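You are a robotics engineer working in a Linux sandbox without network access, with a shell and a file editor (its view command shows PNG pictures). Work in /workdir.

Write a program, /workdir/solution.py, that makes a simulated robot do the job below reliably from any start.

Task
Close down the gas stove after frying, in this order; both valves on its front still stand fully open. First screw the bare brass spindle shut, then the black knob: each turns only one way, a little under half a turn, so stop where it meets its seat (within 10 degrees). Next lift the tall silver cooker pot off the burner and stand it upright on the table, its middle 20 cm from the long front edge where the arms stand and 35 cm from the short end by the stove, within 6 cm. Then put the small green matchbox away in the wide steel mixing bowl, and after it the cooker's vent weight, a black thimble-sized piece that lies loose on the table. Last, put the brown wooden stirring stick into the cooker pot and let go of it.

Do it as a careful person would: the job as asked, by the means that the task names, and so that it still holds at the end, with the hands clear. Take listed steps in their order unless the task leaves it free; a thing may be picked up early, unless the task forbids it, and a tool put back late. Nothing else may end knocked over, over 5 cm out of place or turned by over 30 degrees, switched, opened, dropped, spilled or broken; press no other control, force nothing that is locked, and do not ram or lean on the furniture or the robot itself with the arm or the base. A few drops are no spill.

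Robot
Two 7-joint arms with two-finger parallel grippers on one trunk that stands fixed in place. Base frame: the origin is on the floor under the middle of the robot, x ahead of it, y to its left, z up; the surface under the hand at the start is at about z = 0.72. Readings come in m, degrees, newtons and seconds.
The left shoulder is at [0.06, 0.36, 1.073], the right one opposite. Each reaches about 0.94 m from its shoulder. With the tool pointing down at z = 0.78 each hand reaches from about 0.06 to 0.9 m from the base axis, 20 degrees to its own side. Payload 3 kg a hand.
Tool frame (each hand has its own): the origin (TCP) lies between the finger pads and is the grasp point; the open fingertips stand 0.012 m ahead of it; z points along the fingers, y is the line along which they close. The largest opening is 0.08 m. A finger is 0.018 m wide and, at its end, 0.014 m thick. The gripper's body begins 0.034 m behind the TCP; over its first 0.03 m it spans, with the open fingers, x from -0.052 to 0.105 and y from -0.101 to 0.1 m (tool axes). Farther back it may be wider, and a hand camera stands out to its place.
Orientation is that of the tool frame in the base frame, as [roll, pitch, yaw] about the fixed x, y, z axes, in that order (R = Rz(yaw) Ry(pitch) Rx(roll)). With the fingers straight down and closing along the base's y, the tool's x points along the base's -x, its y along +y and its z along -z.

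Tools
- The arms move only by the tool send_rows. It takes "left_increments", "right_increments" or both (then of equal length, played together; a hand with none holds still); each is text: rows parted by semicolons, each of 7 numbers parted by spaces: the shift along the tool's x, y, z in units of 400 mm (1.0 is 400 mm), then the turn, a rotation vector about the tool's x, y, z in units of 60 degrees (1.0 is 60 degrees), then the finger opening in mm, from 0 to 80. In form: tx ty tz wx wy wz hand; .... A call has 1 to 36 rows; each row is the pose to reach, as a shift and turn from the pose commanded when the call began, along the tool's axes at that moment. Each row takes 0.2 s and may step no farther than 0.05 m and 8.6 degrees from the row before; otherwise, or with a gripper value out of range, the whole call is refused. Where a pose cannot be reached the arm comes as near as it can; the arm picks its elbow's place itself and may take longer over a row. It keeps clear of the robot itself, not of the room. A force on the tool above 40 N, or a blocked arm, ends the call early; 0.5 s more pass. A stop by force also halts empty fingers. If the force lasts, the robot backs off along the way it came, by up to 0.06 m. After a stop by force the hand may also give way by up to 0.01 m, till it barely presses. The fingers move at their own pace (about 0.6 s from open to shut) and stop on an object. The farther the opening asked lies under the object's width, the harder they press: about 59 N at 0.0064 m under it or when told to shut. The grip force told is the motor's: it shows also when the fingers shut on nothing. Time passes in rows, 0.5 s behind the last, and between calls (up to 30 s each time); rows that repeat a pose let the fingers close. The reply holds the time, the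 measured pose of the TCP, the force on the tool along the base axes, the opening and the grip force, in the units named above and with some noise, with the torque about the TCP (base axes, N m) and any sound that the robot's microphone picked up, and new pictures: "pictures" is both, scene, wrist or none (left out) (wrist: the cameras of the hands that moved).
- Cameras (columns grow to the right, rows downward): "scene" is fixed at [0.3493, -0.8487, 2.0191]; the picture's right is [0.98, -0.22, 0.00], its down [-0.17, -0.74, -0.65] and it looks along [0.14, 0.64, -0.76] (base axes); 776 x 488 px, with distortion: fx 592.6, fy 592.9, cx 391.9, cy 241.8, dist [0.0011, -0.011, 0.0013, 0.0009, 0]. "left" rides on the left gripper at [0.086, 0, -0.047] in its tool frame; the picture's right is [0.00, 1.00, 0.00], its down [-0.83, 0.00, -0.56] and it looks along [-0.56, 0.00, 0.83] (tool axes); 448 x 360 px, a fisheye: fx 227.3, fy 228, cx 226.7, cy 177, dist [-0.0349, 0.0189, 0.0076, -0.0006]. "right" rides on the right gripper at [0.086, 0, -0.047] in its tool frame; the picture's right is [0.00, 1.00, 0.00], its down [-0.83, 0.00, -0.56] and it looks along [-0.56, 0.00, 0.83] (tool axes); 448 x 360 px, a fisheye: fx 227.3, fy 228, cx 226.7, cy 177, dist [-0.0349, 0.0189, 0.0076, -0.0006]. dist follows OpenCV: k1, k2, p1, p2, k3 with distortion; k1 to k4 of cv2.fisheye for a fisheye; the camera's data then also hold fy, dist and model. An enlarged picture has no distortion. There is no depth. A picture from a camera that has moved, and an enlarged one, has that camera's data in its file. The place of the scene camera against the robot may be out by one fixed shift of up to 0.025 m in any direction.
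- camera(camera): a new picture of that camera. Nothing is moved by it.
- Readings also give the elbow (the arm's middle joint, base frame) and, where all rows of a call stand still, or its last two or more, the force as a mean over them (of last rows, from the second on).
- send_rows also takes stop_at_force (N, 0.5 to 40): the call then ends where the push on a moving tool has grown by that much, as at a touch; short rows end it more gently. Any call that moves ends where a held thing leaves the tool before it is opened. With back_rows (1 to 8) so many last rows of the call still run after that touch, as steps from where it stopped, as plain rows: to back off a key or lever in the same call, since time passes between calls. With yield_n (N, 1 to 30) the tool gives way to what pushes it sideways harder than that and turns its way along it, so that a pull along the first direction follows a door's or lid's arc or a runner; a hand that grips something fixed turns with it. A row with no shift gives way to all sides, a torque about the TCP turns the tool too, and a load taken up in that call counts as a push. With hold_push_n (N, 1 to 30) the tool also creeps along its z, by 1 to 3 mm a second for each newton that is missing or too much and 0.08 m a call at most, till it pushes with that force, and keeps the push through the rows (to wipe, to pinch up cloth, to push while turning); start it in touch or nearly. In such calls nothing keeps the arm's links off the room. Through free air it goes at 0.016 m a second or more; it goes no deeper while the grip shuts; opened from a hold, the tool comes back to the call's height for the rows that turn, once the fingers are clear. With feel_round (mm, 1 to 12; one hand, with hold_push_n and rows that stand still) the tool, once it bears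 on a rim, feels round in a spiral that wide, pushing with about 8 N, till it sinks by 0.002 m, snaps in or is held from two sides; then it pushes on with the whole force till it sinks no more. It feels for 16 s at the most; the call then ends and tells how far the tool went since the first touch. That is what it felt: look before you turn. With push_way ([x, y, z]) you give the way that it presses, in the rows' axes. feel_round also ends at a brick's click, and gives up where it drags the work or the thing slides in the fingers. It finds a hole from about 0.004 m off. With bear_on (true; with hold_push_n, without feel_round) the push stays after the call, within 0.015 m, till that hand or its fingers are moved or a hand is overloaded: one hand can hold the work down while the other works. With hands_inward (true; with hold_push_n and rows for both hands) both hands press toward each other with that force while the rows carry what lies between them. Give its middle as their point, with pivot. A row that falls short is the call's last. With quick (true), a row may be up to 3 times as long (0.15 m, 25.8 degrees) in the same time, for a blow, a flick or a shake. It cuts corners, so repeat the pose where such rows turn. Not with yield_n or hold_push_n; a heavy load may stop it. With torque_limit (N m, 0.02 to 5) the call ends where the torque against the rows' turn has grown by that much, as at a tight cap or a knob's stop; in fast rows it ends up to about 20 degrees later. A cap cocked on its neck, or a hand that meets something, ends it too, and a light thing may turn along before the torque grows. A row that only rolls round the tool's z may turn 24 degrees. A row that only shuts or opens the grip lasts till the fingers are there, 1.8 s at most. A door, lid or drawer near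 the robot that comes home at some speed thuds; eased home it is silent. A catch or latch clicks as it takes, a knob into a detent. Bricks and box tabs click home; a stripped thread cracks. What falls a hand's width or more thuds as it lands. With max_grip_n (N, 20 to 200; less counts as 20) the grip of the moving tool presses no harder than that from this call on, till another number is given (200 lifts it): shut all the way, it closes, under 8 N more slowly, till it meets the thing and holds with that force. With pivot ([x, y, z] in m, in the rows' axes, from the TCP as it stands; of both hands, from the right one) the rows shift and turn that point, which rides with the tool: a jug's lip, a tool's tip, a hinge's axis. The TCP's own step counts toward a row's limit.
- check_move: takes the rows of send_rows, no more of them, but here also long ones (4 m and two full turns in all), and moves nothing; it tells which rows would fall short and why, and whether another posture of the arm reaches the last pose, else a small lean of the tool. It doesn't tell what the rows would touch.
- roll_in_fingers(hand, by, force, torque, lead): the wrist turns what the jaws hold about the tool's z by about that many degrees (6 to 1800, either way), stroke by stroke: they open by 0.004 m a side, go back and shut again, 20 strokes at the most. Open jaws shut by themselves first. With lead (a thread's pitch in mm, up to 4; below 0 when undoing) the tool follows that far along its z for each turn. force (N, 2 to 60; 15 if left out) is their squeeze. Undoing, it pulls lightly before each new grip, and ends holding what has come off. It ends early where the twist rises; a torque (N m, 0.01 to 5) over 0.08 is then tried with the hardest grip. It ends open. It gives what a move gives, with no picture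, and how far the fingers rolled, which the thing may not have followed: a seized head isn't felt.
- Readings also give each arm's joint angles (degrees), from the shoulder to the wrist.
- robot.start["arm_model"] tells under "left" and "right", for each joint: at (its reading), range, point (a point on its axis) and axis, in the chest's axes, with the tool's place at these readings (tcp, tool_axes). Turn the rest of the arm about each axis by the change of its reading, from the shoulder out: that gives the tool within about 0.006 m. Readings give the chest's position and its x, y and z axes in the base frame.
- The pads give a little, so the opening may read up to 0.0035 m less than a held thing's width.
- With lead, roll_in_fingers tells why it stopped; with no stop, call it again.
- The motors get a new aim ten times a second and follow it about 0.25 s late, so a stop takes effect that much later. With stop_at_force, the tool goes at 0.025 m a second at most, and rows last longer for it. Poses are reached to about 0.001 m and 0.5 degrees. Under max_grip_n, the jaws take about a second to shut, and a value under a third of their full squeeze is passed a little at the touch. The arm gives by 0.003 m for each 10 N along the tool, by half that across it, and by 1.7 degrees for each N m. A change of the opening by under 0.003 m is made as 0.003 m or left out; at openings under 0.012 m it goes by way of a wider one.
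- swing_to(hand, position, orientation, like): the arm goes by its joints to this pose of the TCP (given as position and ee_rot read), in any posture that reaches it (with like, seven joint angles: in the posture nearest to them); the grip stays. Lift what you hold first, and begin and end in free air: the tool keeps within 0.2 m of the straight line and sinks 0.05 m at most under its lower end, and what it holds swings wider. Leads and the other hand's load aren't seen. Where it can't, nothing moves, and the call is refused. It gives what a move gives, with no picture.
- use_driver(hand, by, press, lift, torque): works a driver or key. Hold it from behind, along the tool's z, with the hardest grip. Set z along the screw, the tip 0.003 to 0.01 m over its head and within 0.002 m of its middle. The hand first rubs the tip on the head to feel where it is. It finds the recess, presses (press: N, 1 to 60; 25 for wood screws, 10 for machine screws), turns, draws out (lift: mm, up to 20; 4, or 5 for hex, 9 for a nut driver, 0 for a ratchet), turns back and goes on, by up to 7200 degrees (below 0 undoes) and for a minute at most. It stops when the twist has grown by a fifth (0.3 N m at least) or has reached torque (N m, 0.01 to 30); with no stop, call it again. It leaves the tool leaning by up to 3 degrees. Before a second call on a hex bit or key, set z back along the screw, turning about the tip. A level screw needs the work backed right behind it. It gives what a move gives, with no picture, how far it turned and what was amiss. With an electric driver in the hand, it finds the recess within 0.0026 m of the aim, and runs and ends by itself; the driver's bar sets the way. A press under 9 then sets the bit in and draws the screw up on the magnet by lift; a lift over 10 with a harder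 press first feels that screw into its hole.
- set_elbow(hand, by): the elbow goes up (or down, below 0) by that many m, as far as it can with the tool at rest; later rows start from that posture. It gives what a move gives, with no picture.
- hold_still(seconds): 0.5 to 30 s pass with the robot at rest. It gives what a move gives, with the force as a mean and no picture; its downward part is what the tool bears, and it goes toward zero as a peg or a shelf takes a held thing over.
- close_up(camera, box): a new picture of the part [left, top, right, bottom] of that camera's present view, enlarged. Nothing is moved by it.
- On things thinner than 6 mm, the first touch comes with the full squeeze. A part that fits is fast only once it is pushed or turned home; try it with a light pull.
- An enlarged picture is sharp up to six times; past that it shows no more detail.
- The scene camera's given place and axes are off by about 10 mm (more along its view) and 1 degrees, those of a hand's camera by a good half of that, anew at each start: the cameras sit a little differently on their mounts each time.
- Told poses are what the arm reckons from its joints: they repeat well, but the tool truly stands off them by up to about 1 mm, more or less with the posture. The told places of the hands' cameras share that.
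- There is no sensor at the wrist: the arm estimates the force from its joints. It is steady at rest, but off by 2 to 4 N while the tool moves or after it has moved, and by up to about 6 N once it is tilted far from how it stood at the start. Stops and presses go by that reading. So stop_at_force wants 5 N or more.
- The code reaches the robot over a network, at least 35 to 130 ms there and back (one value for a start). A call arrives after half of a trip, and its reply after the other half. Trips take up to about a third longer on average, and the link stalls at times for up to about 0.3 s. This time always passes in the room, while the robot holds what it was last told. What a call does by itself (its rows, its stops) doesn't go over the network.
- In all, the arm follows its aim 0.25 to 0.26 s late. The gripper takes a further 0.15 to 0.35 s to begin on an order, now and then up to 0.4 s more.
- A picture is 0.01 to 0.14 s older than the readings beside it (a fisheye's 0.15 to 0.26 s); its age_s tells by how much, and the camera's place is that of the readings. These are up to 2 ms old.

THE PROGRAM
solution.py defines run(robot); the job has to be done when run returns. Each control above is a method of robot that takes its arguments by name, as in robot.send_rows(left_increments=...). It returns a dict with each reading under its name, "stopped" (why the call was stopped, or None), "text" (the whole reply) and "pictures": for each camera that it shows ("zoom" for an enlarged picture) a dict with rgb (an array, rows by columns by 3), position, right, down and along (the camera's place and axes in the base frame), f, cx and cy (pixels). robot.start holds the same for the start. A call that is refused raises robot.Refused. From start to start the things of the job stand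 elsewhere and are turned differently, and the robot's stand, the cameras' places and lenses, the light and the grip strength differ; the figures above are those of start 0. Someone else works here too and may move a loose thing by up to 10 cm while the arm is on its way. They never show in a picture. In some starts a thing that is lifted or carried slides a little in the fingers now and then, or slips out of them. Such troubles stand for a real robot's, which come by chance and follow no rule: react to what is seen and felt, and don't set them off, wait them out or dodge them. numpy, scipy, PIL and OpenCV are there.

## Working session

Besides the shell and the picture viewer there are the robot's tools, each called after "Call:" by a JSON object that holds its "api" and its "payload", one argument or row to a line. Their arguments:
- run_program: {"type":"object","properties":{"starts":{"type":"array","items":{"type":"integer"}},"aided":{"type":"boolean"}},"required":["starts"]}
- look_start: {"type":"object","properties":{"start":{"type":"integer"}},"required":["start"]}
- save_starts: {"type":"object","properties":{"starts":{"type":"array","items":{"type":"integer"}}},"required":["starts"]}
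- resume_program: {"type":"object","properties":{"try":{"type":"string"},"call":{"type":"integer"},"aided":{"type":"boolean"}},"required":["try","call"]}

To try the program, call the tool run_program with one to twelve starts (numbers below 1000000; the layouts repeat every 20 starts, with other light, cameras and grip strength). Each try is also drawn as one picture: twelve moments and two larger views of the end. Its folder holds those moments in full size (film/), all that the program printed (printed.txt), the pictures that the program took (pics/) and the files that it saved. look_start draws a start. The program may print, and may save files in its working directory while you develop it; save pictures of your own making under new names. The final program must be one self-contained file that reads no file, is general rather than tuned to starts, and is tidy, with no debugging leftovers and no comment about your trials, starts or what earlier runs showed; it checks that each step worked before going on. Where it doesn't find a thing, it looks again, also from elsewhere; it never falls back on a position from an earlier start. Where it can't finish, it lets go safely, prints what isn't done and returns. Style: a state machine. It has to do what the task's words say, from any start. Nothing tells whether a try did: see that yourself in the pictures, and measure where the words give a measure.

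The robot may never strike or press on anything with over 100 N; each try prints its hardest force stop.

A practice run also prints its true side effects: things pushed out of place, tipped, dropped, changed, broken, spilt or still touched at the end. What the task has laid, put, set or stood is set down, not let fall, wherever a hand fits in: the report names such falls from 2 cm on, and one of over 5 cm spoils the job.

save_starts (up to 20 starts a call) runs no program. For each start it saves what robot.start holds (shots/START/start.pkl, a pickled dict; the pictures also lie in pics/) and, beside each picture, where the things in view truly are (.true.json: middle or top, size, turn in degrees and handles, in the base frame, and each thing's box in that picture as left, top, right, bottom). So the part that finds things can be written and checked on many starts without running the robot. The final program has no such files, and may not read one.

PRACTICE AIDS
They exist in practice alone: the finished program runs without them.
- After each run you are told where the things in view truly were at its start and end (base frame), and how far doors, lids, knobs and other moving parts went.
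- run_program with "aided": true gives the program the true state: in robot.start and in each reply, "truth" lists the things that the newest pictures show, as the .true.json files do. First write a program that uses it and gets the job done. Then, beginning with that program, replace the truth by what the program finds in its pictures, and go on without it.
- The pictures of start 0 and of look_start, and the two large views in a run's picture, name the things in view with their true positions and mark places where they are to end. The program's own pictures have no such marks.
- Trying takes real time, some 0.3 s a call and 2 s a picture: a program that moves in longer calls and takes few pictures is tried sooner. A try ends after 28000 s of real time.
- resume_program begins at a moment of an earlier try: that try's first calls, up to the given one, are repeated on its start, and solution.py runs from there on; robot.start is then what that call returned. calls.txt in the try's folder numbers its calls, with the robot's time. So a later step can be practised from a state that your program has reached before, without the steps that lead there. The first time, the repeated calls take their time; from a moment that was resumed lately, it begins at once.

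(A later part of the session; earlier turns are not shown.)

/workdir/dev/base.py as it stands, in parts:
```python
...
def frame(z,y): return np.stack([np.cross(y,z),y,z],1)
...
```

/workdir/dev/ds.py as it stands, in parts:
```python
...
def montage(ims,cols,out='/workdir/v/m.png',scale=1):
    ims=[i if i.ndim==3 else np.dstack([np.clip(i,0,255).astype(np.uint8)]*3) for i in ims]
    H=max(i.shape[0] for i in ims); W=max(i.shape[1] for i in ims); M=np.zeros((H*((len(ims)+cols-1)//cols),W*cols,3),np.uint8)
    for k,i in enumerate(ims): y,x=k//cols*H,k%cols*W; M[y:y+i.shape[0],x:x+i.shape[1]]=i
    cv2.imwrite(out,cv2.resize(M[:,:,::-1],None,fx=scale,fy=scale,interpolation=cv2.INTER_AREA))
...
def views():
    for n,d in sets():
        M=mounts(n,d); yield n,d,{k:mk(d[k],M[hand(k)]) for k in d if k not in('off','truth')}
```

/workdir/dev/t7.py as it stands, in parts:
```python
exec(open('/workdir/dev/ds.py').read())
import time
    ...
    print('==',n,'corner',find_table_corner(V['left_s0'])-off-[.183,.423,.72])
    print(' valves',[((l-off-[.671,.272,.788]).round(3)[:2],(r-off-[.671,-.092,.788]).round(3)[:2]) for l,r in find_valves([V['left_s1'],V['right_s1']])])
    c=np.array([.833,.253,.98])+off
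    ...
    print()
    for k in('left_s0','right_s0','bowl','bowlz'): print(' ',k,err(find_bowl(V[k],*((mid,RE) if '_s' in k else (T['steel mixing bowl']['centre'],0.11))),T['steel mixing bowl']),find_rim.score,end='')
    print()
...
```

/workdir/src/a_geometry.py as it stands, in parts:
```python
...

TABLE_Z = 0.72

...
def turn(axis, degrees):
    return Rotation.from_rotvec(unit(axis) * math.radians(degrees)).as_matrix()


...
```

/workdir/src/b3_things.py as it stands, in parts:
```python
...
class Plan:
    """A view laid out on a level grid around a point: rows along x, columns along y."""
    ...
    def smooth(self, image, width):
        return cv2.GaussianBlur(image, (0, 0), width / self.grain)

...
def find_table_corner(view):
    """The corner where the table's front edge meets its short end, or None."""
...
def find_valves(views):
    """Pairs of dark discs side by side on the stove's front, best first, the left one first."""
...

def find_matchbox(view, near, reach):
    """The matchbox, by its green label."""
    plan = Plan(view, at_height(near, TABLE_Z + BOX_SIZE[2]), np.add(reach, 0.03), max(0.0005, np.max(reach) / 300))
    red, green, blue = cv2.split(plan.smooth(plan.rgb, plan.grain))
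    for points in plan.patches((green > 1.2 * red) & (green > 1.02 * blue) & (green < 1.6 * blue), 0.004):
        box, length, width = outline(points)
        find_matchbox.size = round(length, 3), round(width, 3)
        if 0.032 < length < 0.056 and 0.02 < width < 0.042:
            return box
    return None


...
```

View /workdir/v/m.png

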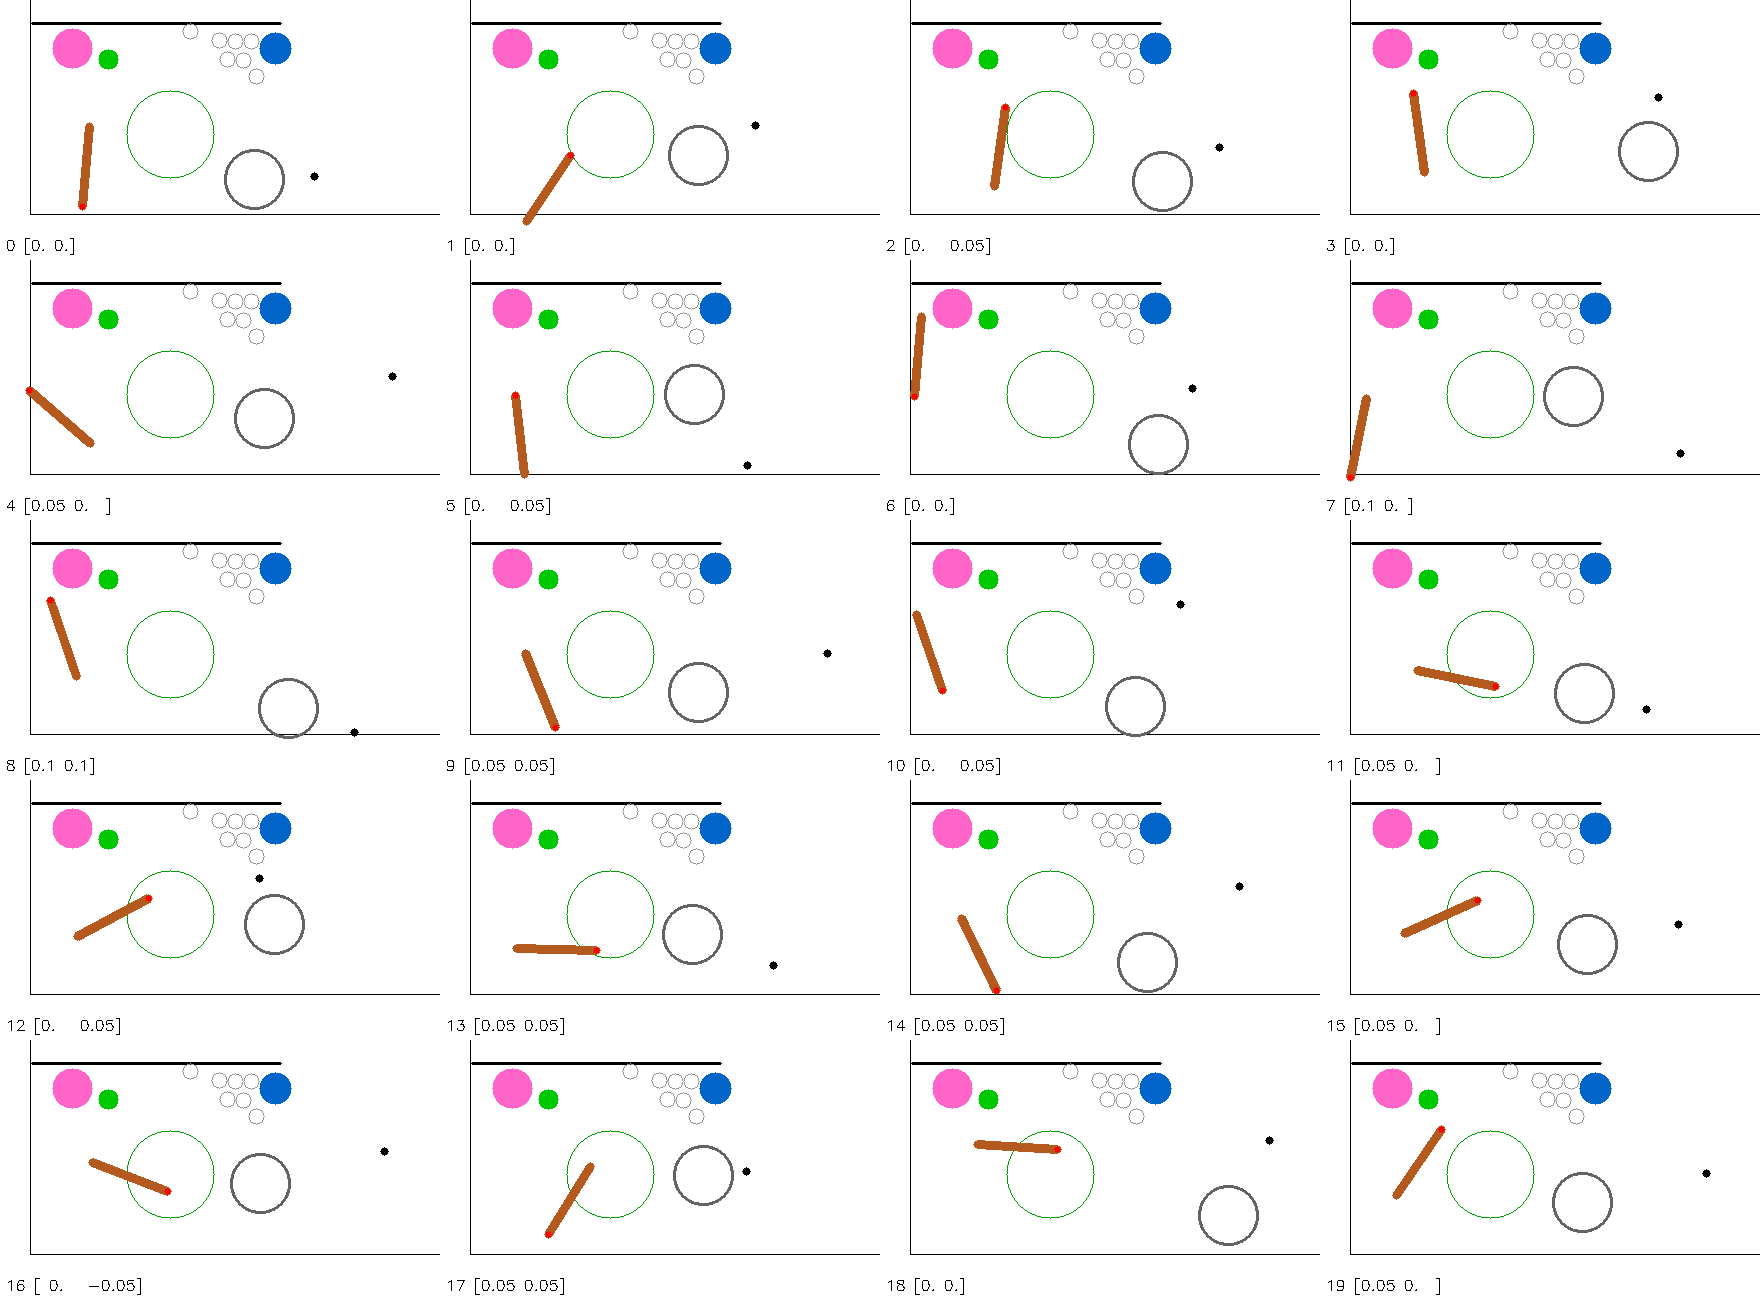

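```bash
cd /workdir; cat > src/b4_room.py <<'E'
# ---------------------------------------------------------------- room for the hand

def block(xs, ys, zs, spacing=0.007):
    """Points on the faces of a box."""
    spans = [np.linspace(low, high, math.ceil(abs(high - low) / spacing) + 1) for low, high in (xs, ys, zs)]
    points = np.stack(np.meshgrid(*spans, indexing="ij"), -1)
    inner = np.zeros(points.shape[:3], bool)
    inner[1:-1, 1:-1, 1:-1] = True
    return points[~inner]


HAND_BODY = np.vstack([block((-0.018, 0.018), (-0.102, 0.102), (-0.034, -0.034)),
                       block((-0.022, 0.022), (-0.102, 0.102), (-0.042, -0.042)),
                       block((-0.031, 0.031), (-0.102, 0.102), (-0.060, -0.100), 0.016),
                       block((-0.052, -0.030), (-0.014, 0.014), (-0.043, -0.078), 0.012),
                       block((0.073, 0.107), (-0.013, 0.013), (-0.040, -0.073), 0.012),
                       block((-0.040, 0.040), (-0.040, 0.040), (-0.110, -0.170), 0.03)])
FINGER = np.vstack([block((-0.009, 0.009), (0.0, 0.015), (0.012, -0.006)),
                    block((-0.010, 0.010), (0.010, 0.026), (-0.018, -0.030), 0.01)])


def hand_points(opening):
    """Points on the gripper, in the tool frame."""
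    finger = FINGER + Y * opening / 2
    return np.vstack([HAND_BODY, finger, finger * [1, -1, 1]])


Vessel = namedtuple("Vessel", "floor mouth radius")      # its radii: inside below, inside above, outside
VESSELS = {"pot": Vessel(0.088, 0.095, POT_RADIUS), "bowl": Vessel(0.045, 0.068, BOWL_RADIUS)}
SIZES = {"matchbox": BOX_SIZE, "weight": WEIGHT_SIZE, "stick": STICK_SIZE}


def radius_from(centre, points):
    return np.hypot(points[..., 0] - centre[0], points[..., 1] - centre[1])


def side_gap(name, thing, points):
    """How far points are from a thing, seen from above."""
    if name in VESSELS:
        return radius_from(thing.centre, points) - VESSELS[name].radius
    local = np.abs((points - thing.centre) @ turn(Z, thing.heading))[..., :2] - np.divide(SIZES[name][:2], 2)
    return np.linalg.norm(np.maximum(local, 0), axis=-1) + np.minimum(local.max(axis=-1), 0)


def thing_points(name, thing):
    """Points on a small thing that lies on the table."""
    length, width, height = SIZES[name]
    return thing.centre + block((-length / 2, length / 2), (-width / 2, width / 2), (-height, 0), 0.012) \
        @ turn(Z, thing.heading).T


def lift_over_rim(name, thing, points, margin):
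    """How much higher points must be to stay off the wall of a vessel."""
    floor, mouth, outside = VESSELS[name]
    radius, rim = radius_from(thing.centre, points), thing.centre[2]
    on_wall = (radius > np.interp(points[:, 2], [TABLE_Z, rim], [floor, mouth]) - margin) & (radius < outside + margin)
    return max(0.0, (rim + margin - points[on_wall, 2]).max(initial=0.0))


class Kitchen:
    """What is known of the table, the stove and the things."""

    def __init__(self):
        self.corner = None
        self.valves = {}
        self.things = {}
        self.sights = []
        self.vacated = []

    @property
    def stove_front(self):
        return min(point[0] for point in self.valves.values()) - 0.02

    def on_table(self, points, margin):
        return ((points[..., 0] > self.corner[0] + margin) & (points[..., 1] < self.corner[1] - margin)
                & (points[..., 0] < self.stove_front - margin))

    def gap(self, points, without=(), things=None):
        """The least distance of points from the stove and the things of the job."""
        gaps = [np.maximum(self.stove_front - points[:, 0], points[:, 2] - STOVE_TOP).min()]
        for name, thing in (things or self.things).items():
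            if name not in without:
                gaps.append(np.maximum(side_gap(name, thing, points), points[:, 2] - thing.centre[2]).min())
        return min(gaps)

    def map_clutter(self, views):
        """Note where each view shows the bare table: nothing stands on the way there."""
        self.sights, self.vacated = [], list(self.things.items())
        for view in views:
            plan = Plan(view, np.array([0.5, -0.1, TABLE_Z]), (0.4, 0.75), 0.004)
            tint = np.ptp(np.log(plan.smooth(plan.rgb, 0.003)), axis=-1)
            rough = np.hypot(*np.gradient(plan.light))
            odd = ((tint > 0.3) | (rough > 0.13) | (plan.light > 0.55) | (plan.light < -1.15)) & self.on_table(plan.points, 0.02)
            odd = cv2.morphologyEx(odd.astype(np.uint8), cv2.MORPH_CLOSE, np.ones((5, 5), np.uint8))
            odd = cv2.morphologyEx(odd, cv2.MORPH_OPEN, np.ones((3, 3), np.uint8))
            hidden = plan.points[..., 0] > self.stove_front - 0.02
            self.sights.append((view.position, plan, plan.seen & (odd == 0) & ~hidden))

    def clutter(self, points):
        """How many points may be inside one of the other things that stand on the table."""
        points = points[points[:, 2] < CLUTTER_TOP]
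        for name, thing in self.vacated:
            points = points[side_gap(name, thing, points) > (0.025 if name in VESSELS else 0.008)]
        for eye, plan, bare in self.sights:
            behind = eye + (points - eye) * ((eye[2] - TABLE_Z) / (eye[2] - points[:, 2:]))
            cells = np.round((behind - plan.points[0, 0])[:, :2] / plan.grain).astype(int)
            rows, columns = np.clip(cells, 0, np.subtract(bare.shape, 1)).T
            points = points[~bare[rows, columns]]
        return len(points)


E
sed -i 's/^TABLE_Z = 0.72$/TABLE_Z = 0.72\nCLUTTER_TOP, STOVE_TOP = TABLE_Z + 0.14, TABLE_Z + 0.18/' src/a_geometry.py
cat > dev/t8.py <<'E'
exec(open('/workdir/dev/ds.py').read())
ims=[]
print(len(hand_points(0.04)))
for n,d,V in views():
    K=Kitchen(); K.corner=find_table_corner(V['left_s0']); K.valves=dict(zip('sk',find_valves([V['left_s1'],V['right_s1']])[0]))
    K.map_clutter([V[k] for k in('left_s0','right_s0','left_s1','right_s1')])
    eye,plan,bare=K.sights[1]; H=np.zeros(bare.shape)
    for z in np.arange(0.722,0.86,0.004):
        P=plan.points.reshape(-1,3).copy(); P[:,2]=z; occ=np.ones(len(P),bool)
        for eye,pl,b in K.sights:
            behind = eye + (P - eye) * ((eye[2] - TABLE_Z) / (eye[2] - P[:, 2:]))
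            r,c=np.clip(np.round((behind - pl.points[0, 0])[:, :2] / pl.grain).astype(int),0,np.subtract(b.shape,1)).T; occ&=~b[r,c]
        H[occ.reshape(H.shape)]=z-0.72
    im=np.clip(plan.rgb*90,0,255).astype(np.uint8); ims.append(im[::-1,::-1]); im=im.copy(); im[~bare,0]=255; ims.append(im[::-1,::-1])
    c=cv2.applyColorMap((H/0.14*255).astype(np.uint8),cv2.COLORMAP_TURBO)[:,:,::-1]; ims.append(c[::-1,::-1])
montage(ims,3)
E
python3 dev/t8.py
```

```text
993
```

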